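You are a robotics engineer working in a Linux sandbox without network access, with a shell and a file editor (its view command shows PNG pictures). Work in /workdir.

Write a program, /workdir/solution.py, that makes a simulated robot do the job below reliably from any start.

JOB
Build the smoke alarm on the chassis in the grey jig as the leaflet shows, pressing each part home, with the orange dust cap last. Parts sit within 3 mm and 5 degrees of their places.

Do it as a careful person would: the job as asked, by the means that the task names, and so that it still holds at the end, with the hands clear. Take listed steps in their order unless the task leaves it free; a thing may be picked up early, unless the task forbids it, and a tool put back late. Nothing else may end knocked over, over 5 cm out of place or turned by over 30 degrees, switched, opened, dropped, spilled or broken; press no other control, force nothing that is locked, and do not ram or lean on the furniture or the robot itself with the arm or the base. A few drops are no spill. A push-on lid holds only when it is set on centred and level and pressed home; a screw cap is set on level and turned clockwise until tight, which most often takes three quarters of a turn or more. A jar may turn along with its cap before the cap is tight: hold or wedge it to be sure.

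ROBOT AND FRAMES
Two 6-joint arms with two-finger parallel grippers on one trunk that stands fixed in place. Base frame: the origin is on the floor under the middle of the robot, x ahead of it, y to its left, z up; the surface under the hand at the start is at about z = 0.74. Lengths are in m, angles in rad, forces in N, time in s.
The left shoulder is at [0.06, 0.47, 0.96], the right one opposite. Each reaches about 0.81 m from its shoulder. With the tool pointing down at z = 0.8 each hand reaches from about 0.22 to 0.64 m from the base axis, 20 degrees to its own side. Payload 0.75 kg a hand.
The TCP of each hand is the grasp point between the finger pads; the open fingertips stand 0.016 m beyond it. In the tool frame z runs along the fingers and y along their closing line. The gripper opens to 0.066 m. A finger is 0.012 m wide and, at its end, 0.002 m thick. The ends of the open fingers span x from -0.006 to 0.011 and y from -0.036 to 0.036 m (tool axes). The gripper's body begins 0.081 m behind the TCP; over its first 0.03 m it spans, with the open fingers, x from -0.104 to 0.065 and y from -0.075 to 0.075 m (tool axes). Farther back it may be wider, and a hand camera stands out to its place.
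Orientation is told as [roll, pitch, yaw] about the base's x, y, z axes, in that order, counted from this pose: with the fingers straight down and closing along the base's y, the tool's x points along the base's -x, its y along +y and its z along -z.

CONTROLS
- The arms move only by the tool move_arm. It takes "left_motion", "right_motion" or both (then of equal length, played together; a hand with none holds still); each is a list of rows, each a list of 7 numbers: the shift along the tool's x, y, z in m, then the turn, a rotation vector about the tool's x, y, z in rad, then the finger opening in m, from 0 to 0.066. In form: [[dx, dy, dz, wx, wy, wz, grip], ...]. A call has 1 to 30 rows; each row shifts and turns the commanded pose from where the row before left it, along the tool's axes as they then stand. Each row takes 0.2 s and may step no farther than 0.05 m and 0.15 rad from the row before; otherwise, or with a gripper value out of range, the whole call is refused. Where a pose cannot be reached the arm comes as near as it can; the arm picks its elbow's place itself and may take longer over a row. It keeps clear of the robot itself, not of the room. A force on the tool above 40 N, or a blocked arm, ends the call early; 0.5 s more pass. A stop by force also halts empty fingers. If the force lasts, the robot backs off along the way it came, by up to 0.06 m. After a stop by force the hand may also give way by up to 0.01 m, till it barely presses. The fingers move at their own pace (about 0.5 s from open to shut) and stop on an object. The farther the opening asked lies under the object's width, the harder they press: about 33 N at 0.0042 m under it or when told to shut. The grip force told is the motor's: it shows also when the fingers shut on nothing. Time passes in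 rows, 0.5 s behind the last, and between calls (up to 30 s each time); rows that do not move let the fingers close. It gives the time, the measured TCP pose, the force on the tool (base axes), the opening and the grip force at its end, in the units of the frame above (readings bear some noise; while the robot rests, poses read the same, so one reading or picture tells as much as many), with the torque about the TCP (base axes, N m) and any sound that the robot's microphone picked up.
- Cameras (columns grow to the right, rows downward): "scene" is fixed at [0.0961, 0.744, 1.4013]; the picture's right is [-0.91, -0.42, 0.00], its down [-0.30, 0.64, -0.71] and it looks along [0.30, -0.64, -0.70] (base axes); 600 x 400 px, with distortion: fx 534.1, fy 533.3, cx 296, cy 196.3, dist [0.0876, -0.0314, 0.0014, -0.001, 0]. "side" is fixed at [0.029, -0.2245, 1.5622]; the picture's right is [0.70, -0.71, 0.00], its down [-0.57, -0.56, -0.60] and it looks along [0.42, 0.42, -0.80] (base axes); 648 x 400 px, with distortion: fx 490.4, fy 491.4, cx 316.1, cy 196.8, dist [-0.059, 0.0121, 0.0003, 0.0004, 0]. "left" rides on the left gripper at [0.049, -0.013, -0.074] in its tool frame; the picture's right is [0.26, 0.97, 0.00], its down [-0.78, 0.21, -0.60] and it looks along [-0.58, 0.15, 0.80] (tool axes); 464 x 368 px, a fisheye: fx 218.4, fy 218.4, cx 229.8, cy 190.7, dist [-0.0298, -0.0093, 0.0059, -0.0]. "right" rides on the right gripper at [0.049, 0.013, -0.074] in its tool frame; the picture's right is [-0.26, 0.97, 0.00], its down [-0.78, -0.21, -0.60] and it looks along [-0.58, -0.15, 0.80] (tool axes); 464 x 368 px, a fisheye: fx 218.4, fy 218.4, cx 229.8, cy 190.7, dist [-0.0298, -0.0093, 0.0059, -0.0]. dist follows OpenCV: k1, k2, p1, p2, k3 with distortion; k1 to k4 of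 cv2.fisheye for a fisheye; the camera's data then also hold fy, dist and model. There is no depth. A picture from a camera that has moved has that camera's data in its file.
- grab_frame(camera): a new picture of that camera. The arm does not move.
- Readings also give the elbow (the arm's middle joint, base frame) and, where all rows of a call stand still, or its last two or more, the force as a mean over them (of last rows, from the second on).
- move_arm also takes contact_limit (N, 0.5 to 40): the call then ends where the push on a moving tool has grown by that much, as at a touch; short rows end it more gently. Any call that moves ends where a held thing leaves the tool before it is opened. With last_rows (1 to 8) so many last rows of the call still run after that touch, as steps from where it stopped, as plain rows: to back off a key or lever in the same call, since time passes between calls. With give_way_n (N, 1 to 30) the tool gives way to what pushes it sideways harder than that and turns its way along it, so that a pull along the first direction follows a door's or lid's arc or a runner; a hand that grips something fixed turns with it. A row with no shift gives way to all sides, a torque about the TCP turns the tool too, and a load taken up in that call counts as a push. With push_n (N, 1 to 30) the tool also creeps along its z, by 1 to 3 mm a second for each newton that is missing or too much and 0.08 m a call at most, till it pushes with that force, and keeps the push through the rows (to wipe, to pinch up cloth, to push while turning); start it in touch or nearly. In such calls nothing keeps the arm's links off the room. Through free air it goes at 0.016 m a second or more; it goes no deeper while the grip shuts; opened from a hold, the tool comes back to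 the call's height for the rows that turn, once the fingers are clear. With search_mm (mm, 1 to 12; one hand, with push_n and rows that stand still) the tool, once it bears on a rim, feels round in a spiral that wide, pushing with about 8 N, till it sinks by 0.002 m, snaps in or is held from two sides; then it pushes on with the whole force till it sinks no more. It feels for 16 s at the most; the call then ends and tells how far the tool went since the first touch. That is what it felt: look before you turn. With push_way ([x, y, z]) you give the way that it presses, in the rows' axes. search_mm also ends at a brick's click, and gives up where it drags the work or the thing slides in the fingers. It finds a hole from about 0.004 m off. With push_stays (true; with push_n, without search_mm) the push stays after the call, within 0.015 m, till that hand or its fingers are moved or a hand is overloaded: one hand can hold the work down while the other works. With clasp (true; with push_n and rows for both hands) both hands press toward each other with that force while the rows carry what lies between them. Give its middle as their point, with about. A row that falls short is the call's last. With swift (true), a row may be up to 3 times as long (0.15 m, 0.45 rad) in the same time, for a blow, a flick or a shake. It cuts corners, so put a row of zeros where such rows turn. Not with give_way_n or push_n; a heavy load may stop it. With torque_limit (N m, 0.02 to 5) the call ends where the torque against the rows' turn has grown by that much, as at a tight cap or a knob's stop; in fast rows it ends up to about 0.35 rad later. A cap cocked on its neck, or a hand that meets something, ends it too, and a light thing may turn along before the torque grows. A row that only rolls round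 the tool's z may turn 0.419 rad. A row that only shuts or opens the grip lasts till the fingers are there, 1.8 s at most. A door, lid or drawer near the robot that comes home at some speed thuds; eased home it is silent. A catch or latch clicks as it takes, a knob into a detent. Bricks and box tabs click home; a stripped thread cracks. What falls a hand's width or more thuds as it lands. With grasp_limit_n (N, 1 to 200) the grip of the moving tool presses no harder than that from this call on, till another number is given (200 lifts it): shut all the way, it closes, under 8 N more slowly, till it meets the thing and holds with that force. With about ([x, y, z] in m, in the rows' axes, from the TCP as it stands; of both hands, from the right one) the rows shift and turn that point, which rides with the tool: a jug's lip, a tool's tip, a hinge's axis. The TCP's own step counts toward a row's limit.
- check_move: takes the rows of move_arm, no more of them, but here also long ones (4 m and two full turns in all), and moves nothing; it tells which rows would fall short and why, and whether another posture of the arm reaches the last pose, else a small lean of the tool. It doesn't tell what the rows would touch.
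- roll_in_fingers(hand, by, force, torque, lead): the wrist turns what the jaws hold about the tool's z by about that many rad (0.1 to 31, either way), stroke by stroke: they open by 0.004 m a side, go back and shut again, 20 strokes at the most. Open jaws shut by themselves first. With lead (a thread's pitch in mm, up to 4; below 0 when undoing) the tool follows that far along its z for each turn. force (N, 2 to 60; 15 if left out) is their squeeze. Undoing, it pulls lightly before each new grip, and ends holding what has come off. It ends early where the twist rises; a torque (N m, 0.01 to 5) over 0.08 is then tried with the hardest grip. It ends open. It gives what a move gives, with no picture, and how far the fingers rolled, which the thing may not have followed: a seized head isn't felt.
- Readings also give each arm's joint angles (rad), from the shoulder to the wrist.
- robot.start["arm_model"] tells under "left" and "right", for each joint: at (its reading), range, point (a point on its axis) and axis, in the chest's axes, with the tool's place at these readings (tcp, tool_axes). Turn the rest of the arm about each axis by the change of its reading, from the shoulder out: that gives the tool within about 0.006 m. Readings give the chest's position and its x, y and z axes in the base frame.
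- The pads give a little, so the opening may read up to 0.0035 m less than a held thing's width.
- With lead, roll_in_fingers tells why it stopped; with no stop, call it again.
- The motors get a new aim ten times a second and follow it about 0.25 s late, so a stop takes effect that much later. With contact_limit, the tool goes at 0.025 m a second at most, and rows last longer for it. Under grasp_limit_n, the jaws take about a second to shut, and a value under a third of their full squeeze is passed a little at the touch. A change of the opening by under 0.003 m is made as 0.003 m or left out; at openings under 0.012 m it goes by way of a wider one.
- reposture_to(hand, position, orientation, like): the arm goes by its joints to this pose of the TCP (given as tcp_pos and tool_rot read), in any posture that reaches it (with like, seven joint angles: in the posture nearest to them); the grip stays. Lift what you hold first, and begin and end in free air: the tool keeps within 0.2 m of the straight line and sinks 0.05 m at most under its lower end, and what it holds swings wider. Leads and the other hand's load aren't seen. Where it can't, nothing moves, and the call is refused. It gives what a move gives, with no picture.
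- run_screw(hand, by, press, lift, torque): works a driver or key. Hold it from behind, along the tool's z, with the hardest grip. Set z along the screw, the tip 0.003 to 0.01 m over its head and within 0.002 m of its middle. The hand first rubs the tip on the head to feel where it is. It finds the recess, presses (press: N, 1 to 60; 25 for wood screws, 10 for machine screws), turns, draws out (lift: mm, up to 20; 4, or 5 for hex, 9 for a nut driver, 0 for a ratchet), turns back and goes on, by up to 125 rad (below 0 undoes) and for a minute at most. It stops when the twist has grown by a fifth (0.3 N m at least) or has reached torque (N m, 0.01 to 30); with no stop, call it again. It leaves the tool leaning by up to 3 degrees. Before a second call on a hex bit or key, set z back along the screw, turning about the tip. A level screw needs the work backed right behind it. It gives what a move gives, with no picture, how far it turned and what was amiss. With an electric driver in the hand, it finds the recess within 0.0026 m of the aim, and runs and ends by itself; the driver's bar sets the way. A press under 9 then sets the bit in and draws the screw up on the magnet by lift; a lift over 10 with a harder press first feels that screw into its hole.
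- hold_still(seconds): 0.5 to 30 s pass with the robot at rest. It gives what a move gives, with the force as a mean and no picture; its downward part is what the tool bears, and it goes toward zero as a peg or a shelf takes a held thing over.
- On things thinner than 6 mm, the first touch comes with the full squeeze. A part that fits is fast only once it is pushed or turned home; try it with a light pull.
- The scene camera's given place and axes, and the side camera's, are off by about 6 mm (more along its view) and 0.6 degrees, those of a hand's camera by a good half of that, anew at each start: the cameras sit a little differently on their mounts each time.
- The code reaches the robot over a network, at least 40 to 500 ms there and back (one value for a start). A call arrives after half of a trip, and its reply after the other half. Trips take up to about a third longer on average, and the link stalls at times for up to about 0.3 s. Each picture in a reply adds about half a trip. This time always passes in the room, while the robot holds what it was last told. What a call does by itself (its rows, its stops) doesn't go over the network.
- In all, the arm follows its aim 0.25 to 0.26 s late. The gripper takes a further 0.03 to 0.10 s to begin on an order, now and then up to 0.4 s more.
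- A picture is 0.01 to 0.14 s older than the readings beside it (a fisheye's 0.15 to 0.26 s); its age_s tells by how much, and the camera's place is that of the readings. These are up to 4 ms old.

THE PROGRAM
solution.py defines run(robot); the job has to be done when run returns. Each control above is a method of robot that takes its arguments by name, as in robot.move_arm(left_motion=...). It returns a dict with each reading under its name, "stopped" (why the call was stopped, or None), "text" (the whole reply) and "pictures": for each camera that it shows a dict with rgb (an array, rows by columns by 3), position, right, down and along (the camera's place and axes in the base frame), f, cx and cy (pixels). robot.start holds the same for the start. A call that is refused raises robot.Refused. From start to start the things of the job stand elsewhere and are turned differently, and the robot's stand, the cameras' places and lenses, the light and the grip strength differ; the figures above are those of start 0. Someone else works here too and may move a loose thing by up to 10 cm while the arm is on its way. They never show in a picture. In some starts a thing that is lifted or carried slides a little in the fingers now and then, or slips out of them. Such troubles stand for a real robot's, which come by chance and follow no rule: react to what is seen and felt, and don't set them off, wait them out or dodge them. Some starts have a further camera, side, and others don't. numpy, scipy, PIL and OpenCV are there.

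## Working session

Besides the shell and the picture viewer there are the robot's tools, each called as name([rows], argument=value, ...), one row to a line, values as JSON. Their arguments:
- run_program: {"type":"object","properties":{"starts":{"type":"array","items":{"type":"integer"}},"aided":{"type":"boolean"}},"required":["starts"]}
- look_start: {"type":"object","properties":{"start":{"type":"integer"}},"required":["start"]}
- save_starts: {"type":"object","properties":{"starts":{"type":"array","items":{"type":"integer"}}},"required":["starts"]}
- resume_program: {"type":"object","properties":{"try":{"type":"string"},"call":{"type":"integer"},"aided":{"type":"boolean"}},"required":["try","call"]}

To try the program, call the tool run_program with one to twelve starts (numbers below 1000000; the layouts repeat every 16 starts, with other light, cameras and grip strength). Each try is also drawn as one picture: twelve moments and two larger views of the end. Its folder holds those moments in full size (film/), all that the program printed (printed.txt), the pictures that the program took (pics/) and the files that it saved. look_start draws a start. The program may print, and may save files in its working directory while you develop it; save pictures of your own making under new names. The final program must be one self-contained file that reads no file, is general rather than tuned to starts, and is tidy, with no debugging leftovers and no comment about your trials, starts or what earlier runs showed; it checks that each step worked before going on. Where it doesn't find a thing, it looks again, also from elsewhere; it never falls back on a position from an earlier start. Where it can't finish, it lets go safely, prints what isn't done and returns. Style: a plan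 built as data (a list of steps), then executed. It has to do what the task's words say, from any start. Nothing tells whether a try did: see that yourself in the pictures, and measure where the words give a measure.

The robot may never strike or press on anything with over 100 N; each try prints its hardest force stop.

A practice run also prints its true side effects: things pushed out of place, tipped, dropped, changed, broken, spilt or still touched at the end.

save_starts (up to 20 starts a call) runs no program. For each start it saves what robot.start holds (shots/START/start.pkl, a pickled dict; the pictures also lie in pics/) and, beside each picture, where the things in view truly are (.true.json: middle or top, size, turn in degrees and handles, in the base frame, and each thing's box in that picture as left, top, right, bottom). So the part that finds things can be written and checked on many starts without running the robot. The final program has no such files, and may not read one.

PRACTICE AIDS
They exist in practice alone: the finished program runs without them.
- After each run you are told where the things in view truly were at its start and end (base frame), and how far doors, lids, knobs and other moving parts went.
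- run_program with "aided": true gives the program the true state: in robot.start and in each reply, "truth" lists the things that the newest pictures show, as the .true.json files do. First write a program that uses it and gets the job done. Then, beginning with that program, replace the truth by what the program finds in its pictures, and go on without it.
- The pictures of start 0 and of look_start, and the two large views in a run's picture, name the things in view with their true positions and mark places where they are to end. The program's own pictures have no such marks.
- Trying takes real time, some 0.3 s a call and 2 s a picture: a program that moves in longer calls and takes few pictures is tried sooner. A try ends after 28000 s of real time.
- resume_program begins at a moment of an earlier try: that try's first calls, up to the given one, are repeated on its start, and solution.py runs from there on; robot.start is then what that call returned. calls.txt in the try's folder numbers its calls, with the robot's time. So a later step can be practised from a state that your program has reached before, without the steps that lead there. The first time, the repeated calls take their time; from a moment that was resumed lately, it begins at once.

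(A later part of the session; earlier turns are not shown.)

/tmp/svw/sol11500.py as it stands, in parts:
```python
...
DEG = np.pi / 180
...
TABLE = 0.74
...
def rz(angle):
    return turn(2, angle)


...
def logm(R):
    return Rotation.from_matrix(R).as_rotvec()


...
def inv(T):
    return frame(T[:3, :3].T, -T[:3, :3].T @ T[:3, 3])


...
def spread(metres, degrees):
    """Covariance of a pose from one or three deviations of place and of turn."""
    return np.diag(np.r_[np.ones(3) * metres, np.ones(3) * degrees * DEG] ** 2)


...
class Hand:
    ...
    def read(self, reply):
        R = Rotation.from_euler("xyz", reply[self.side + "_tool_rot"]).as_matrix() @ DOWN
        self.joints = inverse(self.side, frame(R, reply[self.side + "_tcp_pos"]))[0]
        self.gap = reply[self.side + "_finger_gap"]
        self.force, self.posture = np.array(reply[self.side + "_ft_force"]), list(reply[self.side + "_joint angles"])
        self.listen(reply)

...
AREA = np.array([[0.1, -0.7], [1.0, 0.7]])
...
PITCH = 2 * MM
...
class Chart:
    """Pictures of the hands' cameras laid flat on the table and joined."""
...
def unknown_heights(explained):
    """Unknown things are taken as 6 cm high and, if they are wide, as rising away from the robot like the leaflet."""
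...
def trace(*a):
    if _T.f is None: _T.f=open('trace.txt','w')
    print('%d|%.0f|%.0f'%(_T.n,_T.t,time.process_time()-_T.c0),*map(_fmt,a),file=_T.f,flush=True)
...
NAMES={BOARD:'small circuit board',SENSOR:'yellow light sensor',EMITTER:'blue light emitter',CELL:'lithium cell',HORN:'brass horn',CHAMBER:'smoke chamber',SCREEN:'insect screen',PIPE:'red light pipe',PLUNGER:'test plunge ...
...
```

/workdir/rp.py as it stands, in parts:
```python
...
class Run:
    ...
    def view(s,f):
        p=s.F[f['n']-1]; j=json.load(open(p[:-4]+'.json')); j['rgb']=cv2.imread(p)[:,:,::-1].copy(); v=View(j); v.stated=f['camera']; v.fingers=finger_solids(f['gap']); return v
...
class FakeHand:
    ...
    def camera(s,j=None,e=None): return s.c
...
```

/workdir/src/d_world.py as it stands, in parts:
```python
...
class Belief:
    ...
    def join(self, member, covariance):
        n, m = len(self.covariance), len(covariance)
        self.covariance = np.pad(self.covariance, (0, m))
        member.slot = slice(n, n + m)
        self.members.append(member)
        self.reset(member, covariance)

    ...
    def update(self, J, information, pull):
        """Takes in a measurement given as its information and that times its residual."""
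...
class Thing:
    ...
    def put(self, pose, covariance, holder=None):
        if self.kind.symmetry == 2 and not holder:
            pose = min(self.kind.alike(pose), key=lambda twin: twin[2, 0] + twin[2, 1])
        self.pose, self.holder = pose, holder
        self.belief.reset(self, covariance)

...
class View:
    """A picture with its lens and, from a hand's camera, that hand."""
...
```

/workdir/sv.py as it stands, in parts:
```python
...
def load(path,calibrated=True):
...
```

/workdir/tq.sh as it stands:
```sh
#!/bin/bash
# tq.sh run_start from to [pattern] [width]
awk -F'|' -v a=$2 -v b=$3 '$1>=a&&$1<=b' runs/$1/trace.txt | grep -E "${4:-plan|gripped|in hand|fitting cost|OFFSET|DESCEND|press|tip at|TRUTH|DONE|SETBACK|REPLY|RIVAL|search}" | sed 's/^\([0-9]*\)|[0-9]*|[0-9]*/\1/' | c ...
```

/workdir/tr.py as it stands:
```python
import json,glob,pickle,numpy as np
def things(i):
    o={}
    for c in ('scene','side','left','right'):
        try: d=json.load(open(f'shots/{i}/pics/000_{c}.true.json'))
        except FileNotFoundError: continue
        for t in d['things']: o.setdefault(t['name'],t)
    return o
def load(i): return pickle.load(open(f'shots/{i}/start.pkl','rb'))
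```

```bash
cd /workdir && ./tq.sh 029_start55 58 68 'mv|SETB|plan|gripped|TRUTH|put down|REPLY' 150 | head -30; ./tq.sh 029_start55 150 160 'mv|SETB|plan|gripped|TRUTH|put down|REPLY' 150 | head -20; grep -h "fixture" runs/029_*/trace.txt | cut -d' ' -f3- | cut -c1-70 | paste - - 
```

```text
58     mv r 3 [329.7 20.5 8.5] err [0.6 -1 -2.1] [-0 -0.1 0.3] F [-2.6 -4.5 2.6]
58     mv r 4 [329.4 21.5 26.5] err [-0.5 -2.4 -2.1] [-0.7 0.1 -0.1] F [0.8 1.4 -3.3]
58     mv r 9 [342 0.5 57.8] err [-1.2 -0.4 -2.3] [-0.3 0.2 0.2] F [-4.7 -7.9 0.8]
59     mv r 12 [327.8 23 52.3] err [-0 1.7 3.7] [0.1 -0.3 -0.2] F [3.4 8.3 -2.7]
60 TRUTH yellow sensor [330 21 4] 180 90 est-truth [1.1 -0.5 0.1] z axis [0.01 1 -0]
60 plan yellow sensor left cost 15.68 2.26 via [449 321 748]
60     mv r 17 [331.3 -400.7 221] err [1.3 -0.7 1.1] [0.3 -0.7 0.2] F [2.1 1.6 -1.3]
60     mv l 20 [330.9 26.6 29.7] err [0.5 1.7 -3.5] [0.4 0.5 0.2] F [-3.2 3.5 2.1]
61     mv l 5 [330 22.5 16.9] err [0 -2.5 0.7] [-0.3 -0.1 -0.1] F [0.1 0.9 2.4]
63 gripped 10.9 hand in part [-0.45 -1.68 8.98] [0.46 1.02 -0.88] lean 33.66
64     mv l 6 [329 23.1 35.8] err [0 -1.1 0.2] [-0.2 -0.2 0] F [3.8 -4.2 -3.7]
65 put down yellow sensor [449.24 322.19 749.89] 0 6.03
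65     mv l 38 [456.4 322.1 47.3] err [6.8 0.1 17.5] [-0.4 -1.1 0.3] F [-14.2 0.5 27.9]
65 SETBACK a hand did not get where it was sent 
65     mv l 3 [456.4 322.6 68.8] err [0.1 0.5 -1.2] [0.1 -0.3 -0] F [5.9 0.6 -3.8]
65 put down yellow sensor [269.51 103.17 745.29] 0 1.23
65     mv l 25 [268 102.9 24.8] err [-1.5 -0.2 -0.4] [0 0 -0.3] F [-4.3 7 1.9]
66     mv l 3 [270.1 102.3 12.4] err [0.6 -0.9 0.1] [0 -0 -0] F [-5.2 7.6 1.7]
66     mv l 4 [270.5 102.2 28.2] err [0.6 -0.6 0.6] [-0.1 -0.1 0.2] F [6 -8.2 -4.3]
66     mv l 6 [285.8 76.5 56.9] err [0.4 -0.7 1.7] [-0.2 0 0.2] F [4.7 -7.6 -2.1]
67     mv l 13 [270.5 102 48.8] err [1.4 -0.4 1.2] [0.1 -0 0.4] F [2.5 -4.8 -3]
68 TRUTH yellow sensor [269 102 4] 23 90 est-truth [0.7 0.5 0.1] z axis [0.39 -0.92 0]
68 plan yellow sensor left cost 15.19 1.77 via [449 321 748]
68     mv l 15 [270.3 105.5 31.4] err [0.3 2.3 -1.8] [0.2 0 -0.3] F [-4.2 7.7 1.7]
150 gripped 14.8 hand in part [2.54 1.39 8.3] [-0.96 2.37 -0.31] lean 0.33
151     mv l 4 [334.1 14 32.2] err [0.1 0.9 -0.6] [0.6 0.3 0.3] F [-0.9 0.3 -3.1]
152 put down blue emitter [449.97 332.15 742.28] 0 0.01
152     mv l 14 [449.6 331.6 21.6] err [-0.4 -0.6 -0.6] [-0.3 -0.1 0.7] F [0.1 -0.5 2.1]
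153     mv l 3 [449.4 332.5 9.2] err [-0.6 0.3 -0] [0 0.1 -0.3] F [-5 1.1 1.6]
153     mv l 4 [451 332.3 27.2] err [-1.2 0.5 1.3] [0 0.3 -0.3] F [-0.3 0.4 -3.9]
153     mv l 4 [464.7 320.2 59.7] err [0 0.9 -0.7] [0.2 0.4 -0.4] F [-0.7 0.4 -3]
154     mv l 21 [446.7 331.9 48.6] err [-1.7 -0.7 0.6] [-0.3 -0.2 -0.3] F [-5.8 1.8 1]
155 TRUTH blue emitter [453 329 4] 135 90 est-truth [0.8 0.9 0.1] z axis [0.72 0.7 -0]
155 plan blue emitter left cost 14.89 2.99 via [269 213 748]
155     mv l 31 [456.3 334.1 36.8] err [2.8 -0.1 3.6] [0.2 -0.8 -0] F [-2.3 -0.8 6.3]
156     mv l 4 [467.5 341.7 29.7] err [13 7.8 14.3] [0.5 -3 1.1] F [-4 3.6 21.6]
158 REPLY stopped in row 2 (left hand): the force on the tool passed its limit at 40 N (the readings are from after the stop); the commanded pose is n
158 SETBACK stopped in row 2 (left hand): the force on the tool passed its limit at 40 N (the readings are from after the stop); the commanded pose is
158     mv l 3 [460.9 332.9 76] err [3.2 -0.2 6] [0.1 -1.1 0.1] F [5.8 0.4 -4.1]
158     mv l 8 [482.1 340.5 67.7] err [4.5 1.1 8.1] [-0.2 -1.1 0.2] F [7.4 -2 -0.6]
159     mv l 18 [451.3 333 50.7] err [1.4 -1.9 0.5] [-0 -0.2 -0.1] F [5.7 0.1 -2.5]
160 TRUTH blue emitter [453 329 4] 135 90 est-truth [-0.1 1.1 0.1] z axis [0.71 0.71 -0]
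160 plan blue emitter left cost 14.94 5.33 via [449 333 748]
160     mv l 18 [450.4 335.4 31.8] err [-2.1 1 -1.3] [0.2 0.1 -0.1] F [-7.4 0.4 2.2]
parts holder 0.64 [437 -113] -90	board rest 0.3 [509 433] 95
parts holder 0.58 [417 -65] -91	board rest 0.65 [269 223] 90
parts holder 0.59 [445 -13] -89	board rest 0.29 [513 549] 76
parts holder 0.55 [445 -11] -90	board rest 0.81 [329 273] 90
parts holder 0.57 [425 -125] -86	board rest 0.29 [513 425] 91
parts holder 0.58 [435 -73] -91	board rest 0.77 [273 223] 90
parts holder 0.59 [451 -39] -90	board rest 0.3 [519 545] 73
parts holder 0.44 [389 -69] -87	board rest 0.6 [271 221] 90
parts holder 0.49 [377 -155] -93	board rest 0.6 [271 121] 90
parts holder 0.42 [399 -63] -90	board rest 0.77 [283 223] 90
parts holder 0.55 [333 -73] -89	board rest 0.32 [233 249] 126
parts holder 0.58 [457 -197] -96	board rest 0.59 [325 73] 90
```

View /workdir/runs/029_start55/film.png

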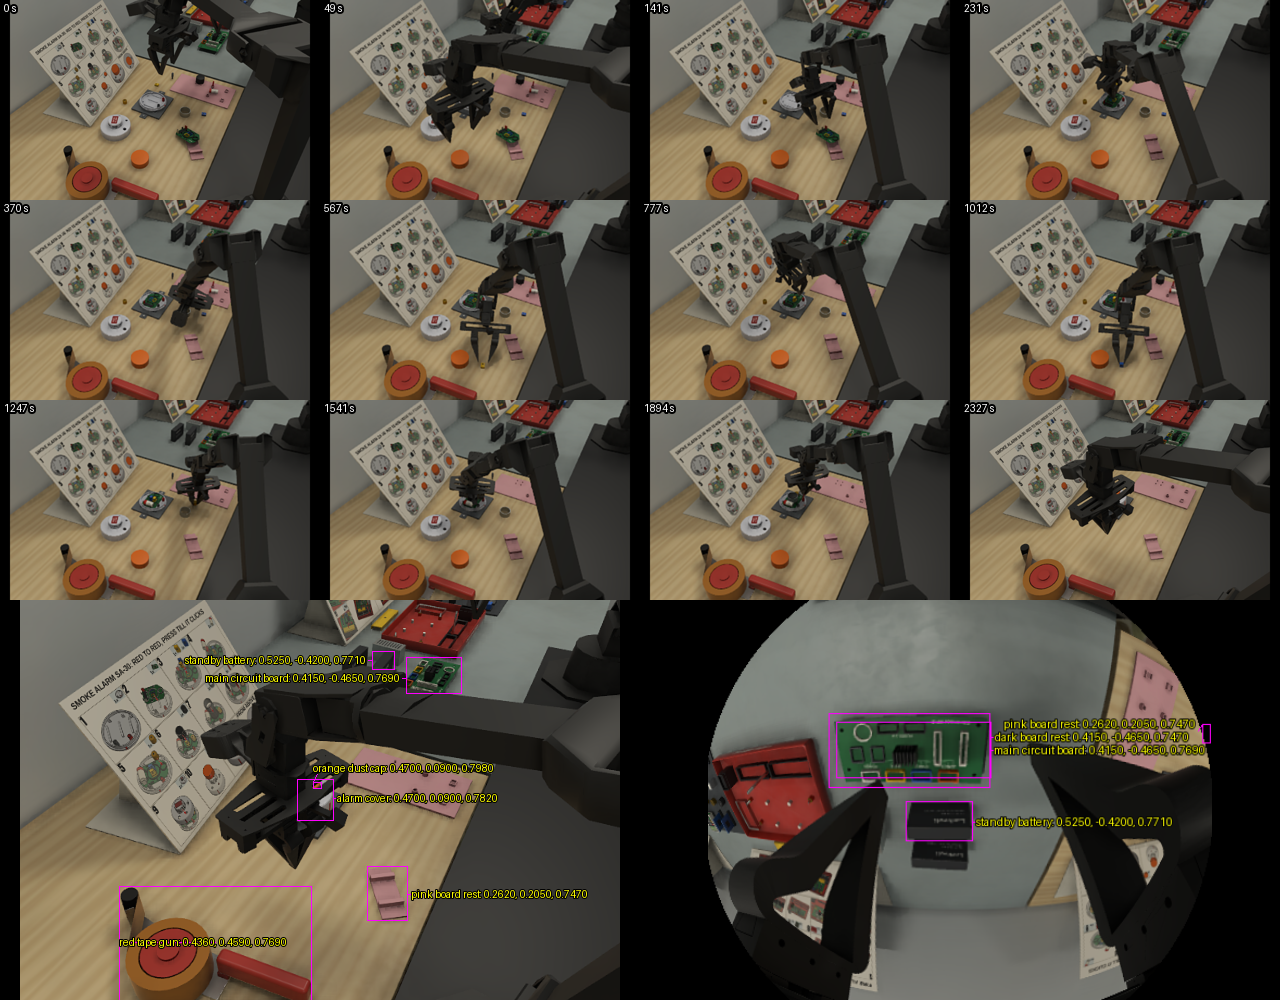

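```bash
cd /workdir && cat src/f_planner.py; sed -n 1,60p src/g_survey.py
```

```text
from e_hand import *  # dev

# ---------------------------------------------------------------- room for the hands, and grasps

AREA = np.array([[0.1, -0.7], [1.0, 0.7]])


def finger_cloud(opening):
    """Points on the outside of the fingers, in the hand's frame."""
    sections = [(0, -5, 5, 2), (-7, -7.5, 6.5, 4.2), (-15, -10.2, 8.2, 6.6), (-25, -13.7, 10.3, 9.8),
                (-38, -18.2, 13, 13.8), (-54, -24, 16.4, 18.8), (-70, -29.7, 24.7, 24)]
    return np.array([(x, side * (opening / MM / 2 - 0.096 * z + out), z) for z, x0, x1, thick in sections
                     for x in (x0, (x0 + x1) / 2, x1) for out in (0, thick) for side in (-1, 1)]) * MM


def body_cloud(spacing):
    """Points on the gripper's body, its camera and the wrist, at most that many mm apart across the hand."""
    def span(low, high):
        return np.linspace(low, high, int((high - low) / spacing) + 2)

    faces = ([(-106, 62, 75, z) for z in (-97, -127)] + [(35, 60, 25, -82)]
             + [(-40, 40, 40, z) for z in (-170, -215, -250)])
    return np.array([(x, y, z) for x0, x1, half, z in faces for x in span(x0, x1) for y in span(-half, half)]) * MM


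BODY_CLOUD, DENSE_BODY_CLOUD = body_cloud(51), body_cloud(14)


class Relief:
    """The height of what stands on the table, millimetre by millimetre."""

    def __init__(self, ground, things):
        self.fine = ground.copy()
        for thing in things:
            for solid in thing.kind.solids:
                points = apply(thing.pose, solid.points)
                cells = np.round((points[:, 1::-1] - AREA[0, ::-1]) / MM).astype(np.int32)
                x, y, width, height = cv2.boundingRect(cells)
                patch = self.fine[max(y, 0):y + height, max(x, 0):x + width]
                mask = np.zeros(patch.shape, np.float32)
                if mask.size:
                    cv2.fillConvexPoly(mask, cv2.convexHull(cells) - (max(x, 0), max(y, 0)), points[:, 2].max())
                    np.maximum(patch, mask, out=patch)
        self.grown = {}

    def height(self, points, margin):
        """The greatest height within the margin, in mm, of each point."""
        if margin not in self.grown:
            kernel = disc(margin) if margin < 8 else np.ones((2 * margin + 1,) * 2, np.uint8)
            self.grown[margin] = cv2.dilate(self.fine, kernel)
        cells = np.clip(((points[..., :2] - AREA[0]) / MM + 0.5).astype(int), 0, np.array(self.fine.shape) - 1)
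        return self.grown[margin][cells[..., 0], cells[..., 1]]

    def clearance(self, poses, cloud, margin):
        """How far the cloud stays above everything, for each pose."""
        points = cloud @ np.swapaxes(poses[..., :3, :3], -1, -2) + poses[..., None, :3, 3]
        return (points[..., 2] - self.height(points, margin)).min(-1)


def bare_table():
    return np.full(np.round((AREA[1] - AREA[0]) / MM).astype(int), TABLE, np.float32)


def lean_of(poses):
    return np.arccos(np.clip(-poses[..., 2, 2], -1, 1))


def lowest(poses, cloud):
    return (cloud @ poses[:, 2, :3].T + poses[:, 2, 3]).min(0)


def posture_cost(hand, poses, relief, opening, spare=0.0):
    """What it costs to have the hand at each pose; infinite where it cannot be."""
    cost = np.full(poses.shape[:-2], np.inf)
    steep = lean_of(poses) < 58 * DEG
    cost[steep] = hand.strain(poses[steep], spare)
    able = np.isfinite(cost)
    poses, fingers = poses[able], finger_cloud(opening)
    room = np.where(relief.clearance(poses, BODY_CLOUD, 25) < 4 * MM, np.inf, 0)
    tight = np.isinf(room) & (relief.clearance(poses, BODY_CLOUD, 6) > MM)
    room[tight] = np.where(relief.clearance(poses[tight], DENSE_BODY_CLOUD, 6) < MM, np.inf, 15)
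    for margin, least, penalty in ((1, 0.4 * MM, 60), (3, 0.4 * MM, 2), (6, 0.4 * MM, 0.7), (1, 2 * MM, 0.5)):
        room += penalty * (relief.clearance(poses, fingers, margin) < least)
    room[lowest(poses, fingers) < TABLE + 0.4 * MM] = np.inf
    sight = np.arccos(-poses[:, 2, :3] @ [-0.5, 0, 0.866])
    cost[able] += room + (lean_of(poses) / (30 * DEG)) ** 2 + (np.maximum(sight - 45 * DEG, 0) / (30 * DEG)) ** 2
    return cost


def fitting_cost(hand, poses, relief, pinch, lean, spare=0.0):
    """The same at a seat, where the hand opens little and should not lean by more than that."""
    cost = posture_cost(hand, poses, relief, pinch.width + RELEASE, spare)
    return 2 * cost + 0.8 * np.maximum(lean_of(poses) - lean, 0) / DEG


RELEASE = 8 * MM
SPARE = 10 * MM


class Grasps:
    """The hand poses of one pinch in the part's frame. Those of one column are all one to a round part."""

    def __init__(self, kind, pinch):
        self.kind, self.pinch = kind, pinch
        spins = np.arange(0, 360, 15 if pinch.round else 180)
        stride = 3.75 if kind.small else 7.5
        leans = np.arange(-180, 180, stride) if len(kind.rests) > 1 else np.arange(-45, 46, stride)
        depths = np.array([2.5, 0, -2][:2 + kind.slender]) * MM
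        spin, lean, depth = np.meshgrid(spins * DEG, leans * DEG, depths, indexing="ij")
        R = swing(np.eye(3)[1], np.eye(3)[pinch.axis]) @ rz(spin) @ ry(lean) @ DOWN
        shape = (len(spins), -1) if kind.round and pinch.round else (1, -1)
        self.poses = frame(R, pinch.point + depth[..., None] * R[..., 2]).reshape(*shape, 4, 4)
        bite = depth * np.abs(np.sin(lean)) + 5 * MM * np.abs(np.cos(lean)) if pinch.round else np.inf
        self.shallow = (0.08 * (depths[0] - depth) ** 2 + np.maximum(2 * MM - bite, 0) ** 2).reshape(shape) / MM ** 2

    def taking(self, hands, part_poses, relief):
        """Costs by part pose, hand, row and column."""
        poses = np.array(part_poses)[:, None, None] @ self.poses
        costs = [posture_cost(hand, poses, relief, self.pinch.opening, SPARE / 4) for hand in hands]
        return np.stack(costs, 1) + self.shallow

    def fitting(self, hands, seat, relief, lean):
        poses = (seat[None] if self.kind.round else self.kind.alike(seat))[:, None, None] @ self.poses
        return np.stack([fitting_cost(hand, poses, relief, self.pinch, lean, SPARE).min((0, 1)) for hand in hands])


@dataclass
class Transfer:
    """One pick: which hand takes the part how, and where it goes if that is not yet its seat."""
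    hand: Hand
    pinch: Pinch
    grasp: np.ndarray
    stop: np.ndarray = None


def plan_transfer(hands, thing, seat, lean, stops, relief, shunned):
    """The first transfer of the cheapest chain that brings the thing to its seat by way of the stops.

    A small part may also be taken askew, as it turns square between the pads.
    """
    sets = [Grasps(thing.kind, pinch) for pinch in thing.kind.pinches]
    twists = np.array([0, -12, 12, -24, 24] if thing.kind.radius < 0.02 else [0])
    skewed = np.array([moved(thing.pose, np.r_[0, 0, 0, twist * DEG * UP], thing.middle) for twist in twists])
    starts = [grasps.taking(hands, skewed, relief) + (twists.reshape(-1, 1, 1, 1) / 8) ** 2 for grasps in sets]
    for (grasps, start), tried in itertools.product(zip(sets, starts), shunned):
        likeness = np.einsum("...ij,ij", (thing.pose @ grasps.poses)[..., :3, :3], tried[:3, :3])
        start += 4 * (likeness > 1 + 2 * np.cos(25 * DEG))
    start = np.concatenate([start.min((0, 2)) for start in starts], -1)
    onward = np.concatenate([grasps.fitting(hands, seat, relief, lean) for grasps in sets], -1)
    via, regrasp = np.full(onward.shape, -1), 30 if thing.kind.slender else 7
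    if not (start + onward).min() < regrasp + 3 and len(stops):
        between = np.array([np.concatenate([grasps.taking(hands, [stop], relief).min((0, 2)) for grasps in sets], -1)
                            for stop in stops])
        for _ in range(3):
            through = between + (between + onward).min((1, 2))[:, None, None] + regrasp
            via = np.where(through.min(0) < onward, through.argmin(0), via)
            onward = np.minimum(through.min(0), onward)
    total = start + onward
    if not np.isfinite(total.min()):
        return None
    hand, column = np.unravel_index(total.argmin(), total.shape)
    stop = stops[via[hand, column]] if via[hand, column] >= 0 else None
    trace("plan", thing.name, hands[hand].side, "cost", total.min(), start[hand, column], "via", stop is not None and apply(stop, thing.kind.middle) / MM)  # dev
    for grasps, start in zip(sets, starts):
        if column < start.shape[3]:
            twist, row = np.unravel_index(start[:, hand, :, column].argmin(), start.shape[::2])
            _T.twist = twists[twist]  # dev
            return Transfer(hands[hand], grasps.pinch, inv(thing.pose) @ skewed[twist] @ grasps.poses[row, column], stop)
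        column -= start.shape[3]
from f_planner import *  # dev

# ---------------------------------------------------------------- the table from above

PITCH = 2 * MM
GRID = np.stack(np.meshgrid(*[np.arange(low + PITCH / 2, high, PITCH) for low, high in AREA.T], TABLE + 8 * MM,
                            indexing="ij"), -1)[:, :, 0]
OVERHEAD = View({"rgb": np.zeros((160, 160, 3)), "f": 1 / PITCH, "cx": 79.5, "cy": 79.5, "position": (0, 0, TABLE + 1),
                 "right": (0, 1, 0), "down": (1, 0, 0), "along": (0, 0, -1)})


def hues(tones):
    """Tones with their common part, the brightness, played down."""
    return tones - 0.85 * tones.mean(-1, keepdims=True)


def square(side):
    return np.ones((int(side / PITCH) | 1,) * 2, np.uint8)


class Chart:
    """Pictures of the hands' cameras laid flat on the table and joined."""

    def __init__(self, views):
        self.views, self.weights = views, []
        self.bare = np.zeros(GRID.shape[:2], bool)
        total, summed = np.full(self.bare.shape, 1e-6, np.float32), np.zeros(GRID.shape, np.float32)
        for view in views:
            X = apply(inv(view.camera), GRID)
            pixels = view.lens.project(X).astype(np.float32)
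            fingers = Canvas(view, (0, 0, *view.lens.size), 1).draw([(view.fingers, view.hand.fingers.pose)])
            shown = cv2.erode((view.lens.clear & (fingers.face == 0)).astype(np.uint8), disc(5), borderValue=0)
            fade = np.minimum(cv2.distanceTransform(shown, cv2.DIST_L2, 3) / 15, 1)
            layer = cv2.remap(tone(view.rgb), pixels, None, cv2.INTER_LINEAR)
            weight = cv2.remap(fade, pixels, None, cv2.INTER_LINEAR) * (0.3 / norm(X).astype(np.float32)) ** 10
            both = np.minimum(weight, total) > 0.01
            if both.any():
                layer -= np.median(layer[both] - summed[both] / total[both, None], 0)
            summed += layer * weight[..., None]
            total += weight
            self.weights.append(weight)
            self.bare |= cv2.remap(self.plain(view, shown), pixels, None, cv2.INTER_NEAREST) > 0
        self.seen = total > 1e-3
        self.image = summed / total[..., None]
        self.image[~self.seen] = np.median(self.image[self.seen], 0)

    @staticmethod
    def plain(view, shown):
        """The wide, even stretches of a picture."""
        soft = blur(tone(view.rgb), 1.3)
        slope = norm(np.dstack([cv2.Sobel(soft, -1, 1, 0), cv2.Sobel(soft, -1, 0, 1)])) / 8
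        even = (slope < 0.03) & (view.rgb.max(-1) > 50) & (view.rgb.min(-1) < 235)
        even = cv2.erode(even.astype(np.uint8), disc(3)) & shown
        _, labels, stats, _ = cv2.connectedComponentsWithStats(even, connectivity=4)
        return cv2.dilate(even & (stats[:, cv2.CC_STAT_AREA] > 3000)[labels], disc(4))

    def views_of(self, place):
        """The views that show the place, the best first."""
        cell = tuple(np.clip(((place[:2] - AREA[0]) / PITCH).astype(int), 0, np.array(self.bare.shape) - 1))
        order = np.argsort([-weight[cell] for weight in self.weights])
```

```bash
cd /workdir && sed -n 96,118p src/g_survey.py; sed -n 1,25p t20.py; cat t20.sh; python - <<'E'
import json,glob
for s in (7,):
    for f in glob.glob(f'shots/{s}/**/*.true.json',recursive=True)[:4]:
        T=json.load(open(f)); T=T if isinstance(T,list) else T.get('things',T)
        for t in T:
            if 'tape' in t['name']: print({k:v for k,v in t.items() if k!='box'})
E
```

```text
        yaws, scores = np.arange(0, 180, 10) * DEG, []
        for sigma in (kind.radius / PITCH / 14, 1.0):
            maps = odds * np.array(list(self.resemblance(kind, [kind.resting(STANDING, yaw) for yaw in yaws], sigma)))
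            index, *cell = np.unravel_index(maps.argmax(), maps.shape)
            yaw, place = yaws[index], GRID[tuple(cell)]
            yaws = yaw + np.add.outer((0, 180), np.arange(-7, 8)).ravel() * DEG
            odds = norm(GRID - place) < 0.02
            scores.append(maps.max())
        return scores[0], kind.resting(STANDING, yaw, place)


def footprints(things, margin):
    covered = Relief(bare_table(), things).fine[::2, ::2] > TABLE
    return cv2.dilate(covered.astype(np.uint8), disc(margin / PITCH)) > 0


def unknown_heights(explained):
    """Unknown things are taken as 6 cm high and, if they are wide, as rising away from the robot like the leaflet."""
    on_table = np.logical_or.accumulate(explained & (GRID[..., 0] > 0.2))
    unknown = cv2.morphologyEx((on_table & ~explained).astype(np.uint8), cv2.MORPH_OPEN, square(0.03))
    wide = cv2.dilate(cv2.morphologyEx(unknown, cv2.MORPH_OPEN, square(0.15)), square(0.008))
    height = np.maximum(0.06 * unknown, np.minimum(1.4 * PITCH * np.cumsum(wide, 0) * wide, 0.27))
    return TABLE + np.kron(height, np.ones((2, 2))).astype(np.float32)
"take_stock + plans offline"
from sv import *
import time,tr
for path in [p for p in ALL if p>=sys.argv[2]][int(sys.argv[1])::2]:
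    job,views,ex,D=load(path); t0=time.time(); job.base.put(D['base'],spread(.0003,.1)); TT=tr.things(int(path.split('start')[1])%16); TT.update(D['truth'])
    job.take_stock(Chart(views)); off=D['base'][:3,3]-TT['alarm chassis']['centre']; off[2]=0; o=[]
    for k,th in job.things.items():
        if k is CHASSIS: continue
        t=TT[NAMES[k]]
        o.append(k.name.split()[-1][:4]+(' NONE' if th.pose is None else ' %.0f'%(norm(th.middle-off-t['centre'])/MM)+('/%.0f'%((np.arctan2(th.pose[1,0],th.pose[0,0])/DEG-t['yaw']+180)%360-180) if k in(HOLDER,REST) else '')))
    print(path[4:],'edge %.0f'%(GRID[...,0][job.odds()>0].min()*1e3),*o,'%.0fs'%(time.time()-t0),flush=True)
python t20.py 0 $1 > o1.txt & python t20.py 1 $1 > o2.txt; wait; cat o1.txt o2.txt
{'name': 'red tape gun', 'centre': [0.423, 0.462, 0.769], 'size': [0.307, 0.125, 0.058], 'yaw': 5.0, 'tilt': 0, 'foot_top_z': [0.74, 0.798], 'handles': [[0.332, 0.437, 0.769]]}
{'name': 'red tape gun', 'centre': [0.423, 0.462, 0.769], 'size': [0.307, 0.125, 0.058], 'yaw': 5.0, 'tilt': 0, 'foot_top_z': [0.74, 0.798], 'handles': [[0.332, 0.437, 0.769]]}
{'name': 'red tape gun', 'centre': [0.423, 0.462, 0.769], 'size': [0.307, 0.125, 0.058], 'yaw': 5.0, 'tilt': 0, 'foot_top_z': [0.74, 0.798], 'handles': [[0.332, 0.437, 0.769]]}
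{'name': 'red tape gun', 'centre': [0.423, 0.462, 0.769], 'size': [0.307, 0.125, 0.058], 'yaw': 5.0, 'tilt': 0, 'foot_top_z': [0.74, 0.798], 'handles': [[0.332, 0.437, 0.769]]}
```

```bash
cd /workdir && cat > t62.py <<'E'
"unknown heights with the true boxes of the other things"
from sv import *
import tr
ims=[]
for path in sys.argv[1:]:
    job,views,ex,D=load('runs/'+path); job.base.put(D['base'],spread(.0003,.1)); TT=tr.things(int(path.split('start')[1])%16); TT.update(D['truth'])
    ch=Chart(views); H=unknown_heights(ch.bare)[::2,::2]-TABLE
    im=np.clip((np.exp(ch.image)-25)*1.2,0,255).astype(np.uint8)[:,:,::-1].copy()
    im[H>0]=(im[H>0]*0.6+np.array([100,0,0])).astype(np.uint8)
    im=cv2.resize(im,None,fx=1,fy=1)
    off=D['base'][:3,3]-TT['alarm chassis']['centre']
    for n,t in TT.items():
        if n not in NAMES.values():
            c=np.array(t['centre'])+off; s=np.array(t['size'])/2
            P=np.array([c+rz(t['yaw']*DEG)@(s*(a,b,0)) for a,b in((1,1),(1,-1),(-1,-1),(-1,1))]); cv2.polylines(im,[((P[:,1::-1]-AREA[0,::-1])/PITCH).astype(np.int32)],True,(0,255,0),1)
            cv2.putText(im,'%.0f'%(t['size'][2]*1e3),tuple(((c[1::-1]-AREA[0,::-1])/PITCH).astype(int).tolist()),0,0.4,(0,255,255))
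    ims.append(im[:350][::-1,::-1].copy())
cv2.imwrite('v/a.png',np.vstack([np.hstack(ims[k:k+2]) for k in range(0,len(ims),2)]))
E
python t62.py 029_start55 029_start45 029_start48 029_start56
```

```text
Traceback (most recent call last):
  File "/workdir/t62.py", line 6, in <module>
    job,views,ex,D=load('runs/'+path); job.base.put(D['base'],spread(.0003,.1)); TT=tr.things(int(path.split('start')[1])%16); TT.update(D['truth'])
                   ~~~~^^^^^^^^^^^^^^
  File "/workdir/sv.py", line 13, in load
    D=pickle.load(open(f'/workdir/runs/{path}/survey.pkl','rb')); job=Fitter(Rob(D['start'])); H={h.side:h for h in job.hands}
                  ~~~~^^^^^^^^^^^^^^^^^^^^^^^^^^^^^^^^^^^^^^^^^
FileNotFoundError: [Errno 2] No such file or directory: '/workdir/runs/runs/029_start55/survey.pkl'
```

View /workdir/v/a.png

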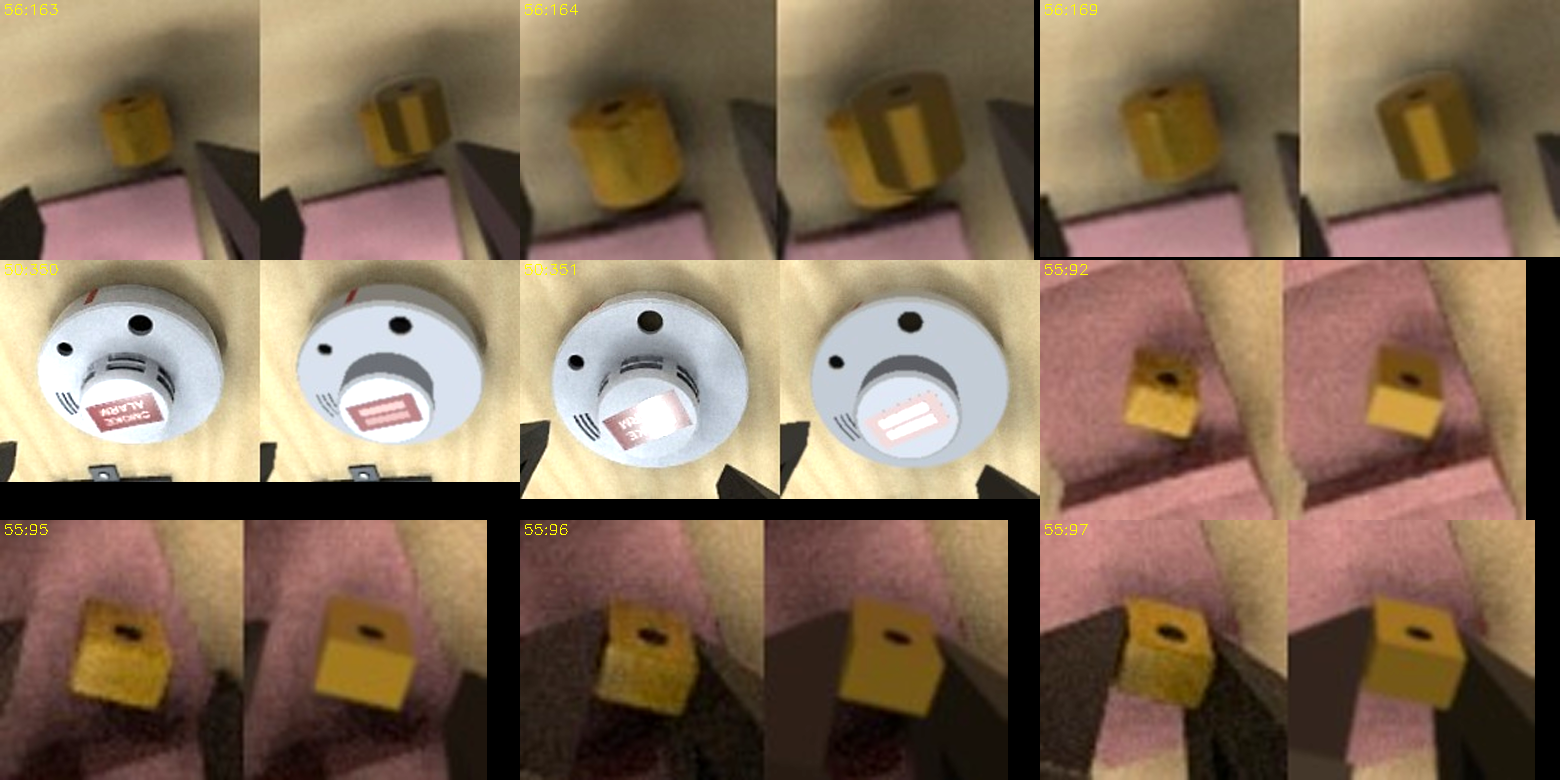

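```bash
cd /workdir && sed -i "s#load('runs/'+path)#load(path)#" t62.py && python t62.py 029_start55 029_start45 029_start48 029_start56
```

```text
Traceback (most recent call last):
  File "/workdir/t62.py", line 14, in <module>
    c=np.array(t['centre'])+off; s=np.array(t['size'])/2
                                            ~^^^^^^^^
KeyError: 'size'
```

View /workdir/v/a.png

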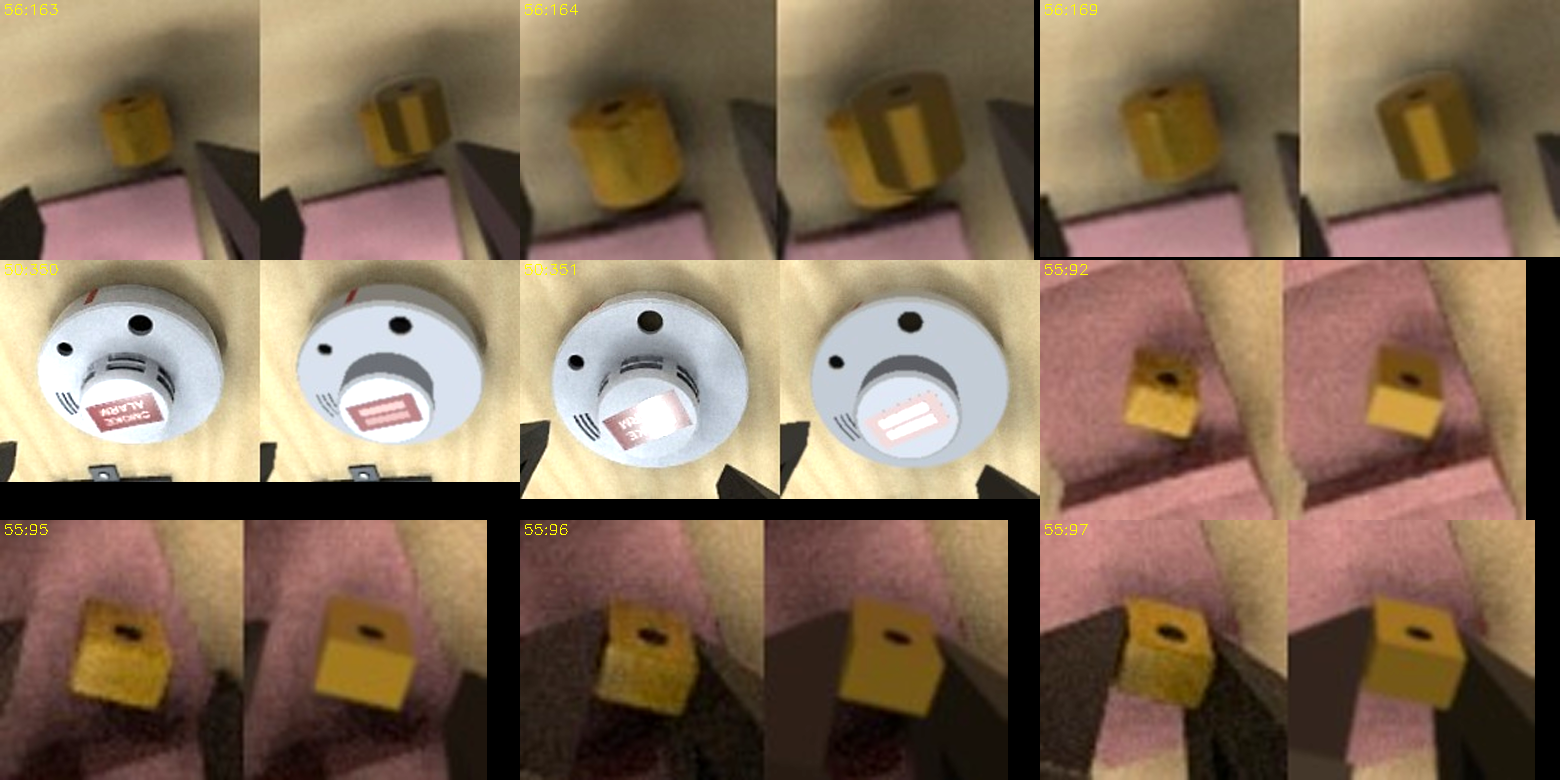

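```bash
cd /workdir && sed -i "s#if n not in NAMES.values():#if n not in NAMES.values() and 'size' in t:#" t62.py && python t62.py 029_start55 029_start45 029_start48 029_start56 && echo ok
```

```text
ok
```

View /workdir/v/a.png

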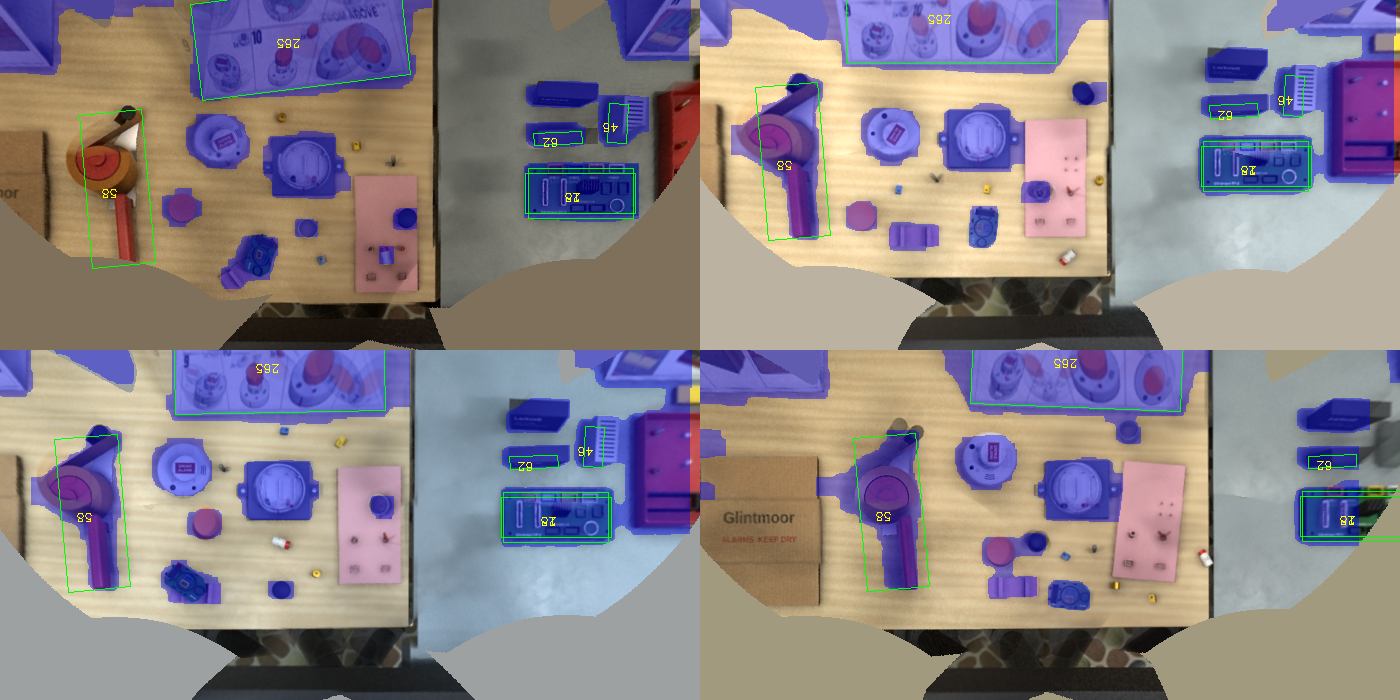

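```bash
cd /workdir && cat > t63.py <<'E'
"true yaw of the optics, cover and board through their insertions"
import re,glob,sys,numpy as np
for d in sorted(glob.glob(sys.argv[1])):
    L=open(d+'/trace.txt').read().split('\n'); cur=[]; out=[]
    for i,l in enumerate(L):
        if 'fitting cost' in l: lean=l.split()[-1].split('.')[0]
        if ' DESCEND' in l: cur=[]
        t=re.search(r'(truth|TRUTH) (.*?) \[(.*?)\] (\S+) (\S+) est-truth',l)
        if t and any(k in t[2] for k in sys.argv[2:]):
            y='%d'%((float(t[4])+90+90)%180-90)
            if 'OFFSET' in L[i-1]: cur=cur[:1]+[y+'(%s)'%L[i-1].split()[-2][:3]]
            if 'DEPTH' in L[i-1]: cur.append('p'+y)
            if 'DONE' in L[i-1]: out.append('%s L%s %s => %s t%s'%(t[2].split()[-1][:4],lean,' '.join(cur),y,t[5]))
    print(d[5:8],d[-2:],' | '.join(out))
E
python t63.py 'runs/029_*' sensor emitter; python t63.py 'runs/029_*' board cover
```

```text
029 42 sens L21 0(0.5) -1(0.4) p1 => 1 t0 | emit L22 0(0.2) 0(0.5) p2 => 1 t0
029 43 sens L0 -1(0.8) -1(0.9) p-1 => -1 t0 | emit L1 -1(0.2) 0(0.8) p0 => 0 t0
029 44 sens L0 0(0.1) 0(0.6) p0 p0 => 0 t0
029 45 sens L0 0(0.4) 0(0.8) p0 p0 => 0 t0 | emit L3 0(0.5) 0(0.8) p0 => 0 t0
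029 46 sens L23 0(0.1) 0(0.3) p-2 p-4 => -4 t0 | emit L20 -1(0.9) 0(0.7) p1 => 1 t0
029 47 sens L1 -1(0.3) -1(0.1) p-1 p-1 => -1 t0 | emit L23 0(0.1) 0(1.6) p1 => 1 t0
029 48 sens L22 1(0.2) 1(0.8) p-1 p-3 p-3 => 0 t0 | emit L3 1(0.4) 1(1.3) p0 => 1 t0
029 49 sens L4 0(0.2) 0(0.2) p0 p1 => 0 t0 | emit L0 0(0.1) 0(0.5) p0 => 0 t0
029 50 sens L17 2(0.2) 2(0.8) p0 p0 => 0 t0 | emit L18 1(0.1) 1(1.5) p-1 => -1 t0
029 54 sens L0 -2(0.3) -1(0.4) p-1 p-1 => -1 t0 | emit L0 0(0.3) -1(1.1) p-1 p-1 => -1 t0
029 55 sens L2 0(0.4) 0(0.7) p0 p0 p0 => 0 t0 | emit L1 0(0.3) 0(0.5) p0 => 0 t0
029 56 sens L17 0(0.6) 0(0.8) p-2 => -2 t0 | emit L21 0(0.4) 0(0.7) p-2 p-3 => -3 t0
029 42 boar L14 0(0.5) 0(1.0) => 0 t0
029 43 boar L15 0(0.6) 0(0.4) => 0 t0 | cove L2 -1(0.3) -1(1.0) p-2 => -2 t0
029 44 boar L0 0(0.4) 0(0.7) => 0 t0
029 45 boar L15 0(1.0) 0(0.3) => -1 t0 | cove L8 -1(0.3) -1(0.8) p-1 => 1 t0
029 46 boar L14 0(0.1) 0(0.7) => 0 t0
029 47 boar L0 0(0.4) 0(0.4) => 0 t0 | cove L1 0(0.3) 0(0.7) p1 => 1 t0
029 48 boar L14 0(0.2) 1(0.7) => 1 t0 | cove L8 0(0.5) 0(0.4) p0 => 0 t0
029 49 boar L0 0(0.2) 0(0.4) => 0 t0 | cove L1 -1(0.4) -1(0.3) p-2 => -2 t0
029 50 boar L22 0(0.3) 0(0.8) => 0 t0
029 54 boar L13 0(0.3) 0(0.7) => -1 t0 | cove L1 -1(0.3) -1(0.5) p-2 => -2 t0
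029 55 boar L15 0(0.5) 0(0.5) => 0 t0 | cove L1 -1(0.5) -1(1.0) p-1 => -1 t0
029 56 boar L29 0(0.5) 0(1.3) => 0 t0 | cove L37 -1(0.5) -1(1.5) p0 => -1 t0
```

```bash
cd /workdir && ls runs/029_start45/pics | head -5; grep -n "sensor\|emitter" runs/029_start45/trace.txt | grep -i "truth" | tail -3 | cut -c1-120; ./tq.sh 029_start45 56 92 'plan|DONE|gripped|fitting|press|DEPTH' | head -20; tail -3 runs/029_start45/calls.txt | cut -c1-200
```

```text
000_left.json
000_left.png
000_right.json
000_right.png
000_scene.json
674:112|669|105   truth blue emitter [528 139 31] -90 1 est-truth [0.7 -0.3 -0.7] z axis [0 0.01 1]
680:113|675|105   truth blue emitter [528 140 30] -90 1 est-truth [0.5 -0 -0.8] z axis [-0 0.01 1]
683:113|682|105 TRUTH blue emitter [526 140 30] -90 0 est-truth [0.8 -0.4 0] z axis [0 -0 1]
56 plan yellow sensor left cost 0.09 0 via False
59 gripped 6.7 hand in part [0.24 0.64 8.42] [-0.63 -0.28 -0.42] lean 0.85
61 fitting cost 0.1 lean 0.25
78 press 13 [-3.4 3 13.9]
79 DEPTH [-0.3 -0.36 0.63] False
79 press 20 [4.2 -2.5 20.9]
80 DEPTH [0.02 -0.66 -0.73] True
80 DONE yellow sensor True
82 plan blue emitter left cost 20.18 6.08 via [305 177 748]
85 gripped 10.7 hand in part [0.2 -0.41 9.61] [-0.45 -0.56 0.39] lean 38.07
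90 plan blue emitter left cost 1.54 0.05 via False
1602 2483.4 s move_arm
1603 2485.2 s move_arm
1604 2489.8 s move_arm
```

```bash
cd /workdir && cat > t64.py <<'E'
from rp import *
import re
for s,name in (('46','sensor'),('48','sensor'),('56','sensor'),('56','emitter'),('42','emitter'),('47','emitter'),('50','emitter')):
    R=Run('029_start'+s); L=open(f'runs/029_start{s}/trace.txt').read().split('\n')
    N=[(int(l.split('|')[0]),re.search(r'\] (\S+) (\S+) est',L[i+1]).groups()) for i,l in enumerate(L) if ' DEPTH' in l and name in L[i+1]]
    n0=N[0][0]-1; g=lambda n:[f for f in R.fits if f['n']==n and f['name']=='chassis'][0]
    def stated(n):
        j=json.load(open(R.F[n-1][:-4]+'.json')); j['rgb']=np.zeros((368,464,3)); return View(j).stated
    W=R.view(g(n0)).camera@g(n0)['pose']; out=[]
    for n,t in N:
        D=W@inv(g(n)['pose'])@g(n0)['pose']@inv(W); S=stated(n)@inv(stated(n0))
        out.append('%s seen %s read %s'%(t,(logm(D[:3,:3])/DEG).round(1),(logm(S[:3,:3])/DEG).round(1)))
    print(s,name,*out,sep='\n   ')
E
python t64.py
```

```text
46
   sensor
   ('88', '1') seen [ 2.8 -2.  -1.9] read [ 2.  -2.2 -1.9]
   ('86', '5') seen [ 5.3 -4.4 -4.7] read [ 4.9 -5.1 -4.7]
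48
   sensor
   ('-91', '2') seen [ 2.5 -1.4 -2.5] read [ 2.3 -1.6 -2.5]
   ('-93', '5') seen [ 5.5 -3.6 -4.8] read [ 5.3 -3.7 -5. ]
   ('-93', '6') seen [ 7.8 -5.7 -6.8] read [ 8.2 -5.7 -7.5]
56
   sensor
   ('-92', '2') seen [ 1.6  1.8 -1.4] read [ 1.6  1.4 -1.4]
56
   emitter
   ('88', '2') seen [ 2.1  2.1 -1.8] read [ 2.4  1.9 -1.8]
   ('87', '5') seen [ 4.2  4.3 -4.1] read [ 5.2  4.5 -3.9]
42
   emitter
   ('92', '3') seen [-1.2  2.9  1.8] read [-2.   1.9  1.7]
47
   emitter
   ('91', '3') seen [-1.9  1.2  1.5] read [-1.6  1.5  1.7]
50
   emitter
   ('89', '4') seen [ 1.1  1.8 -1.7] read [ 1.7  1.6 -1.4]
```

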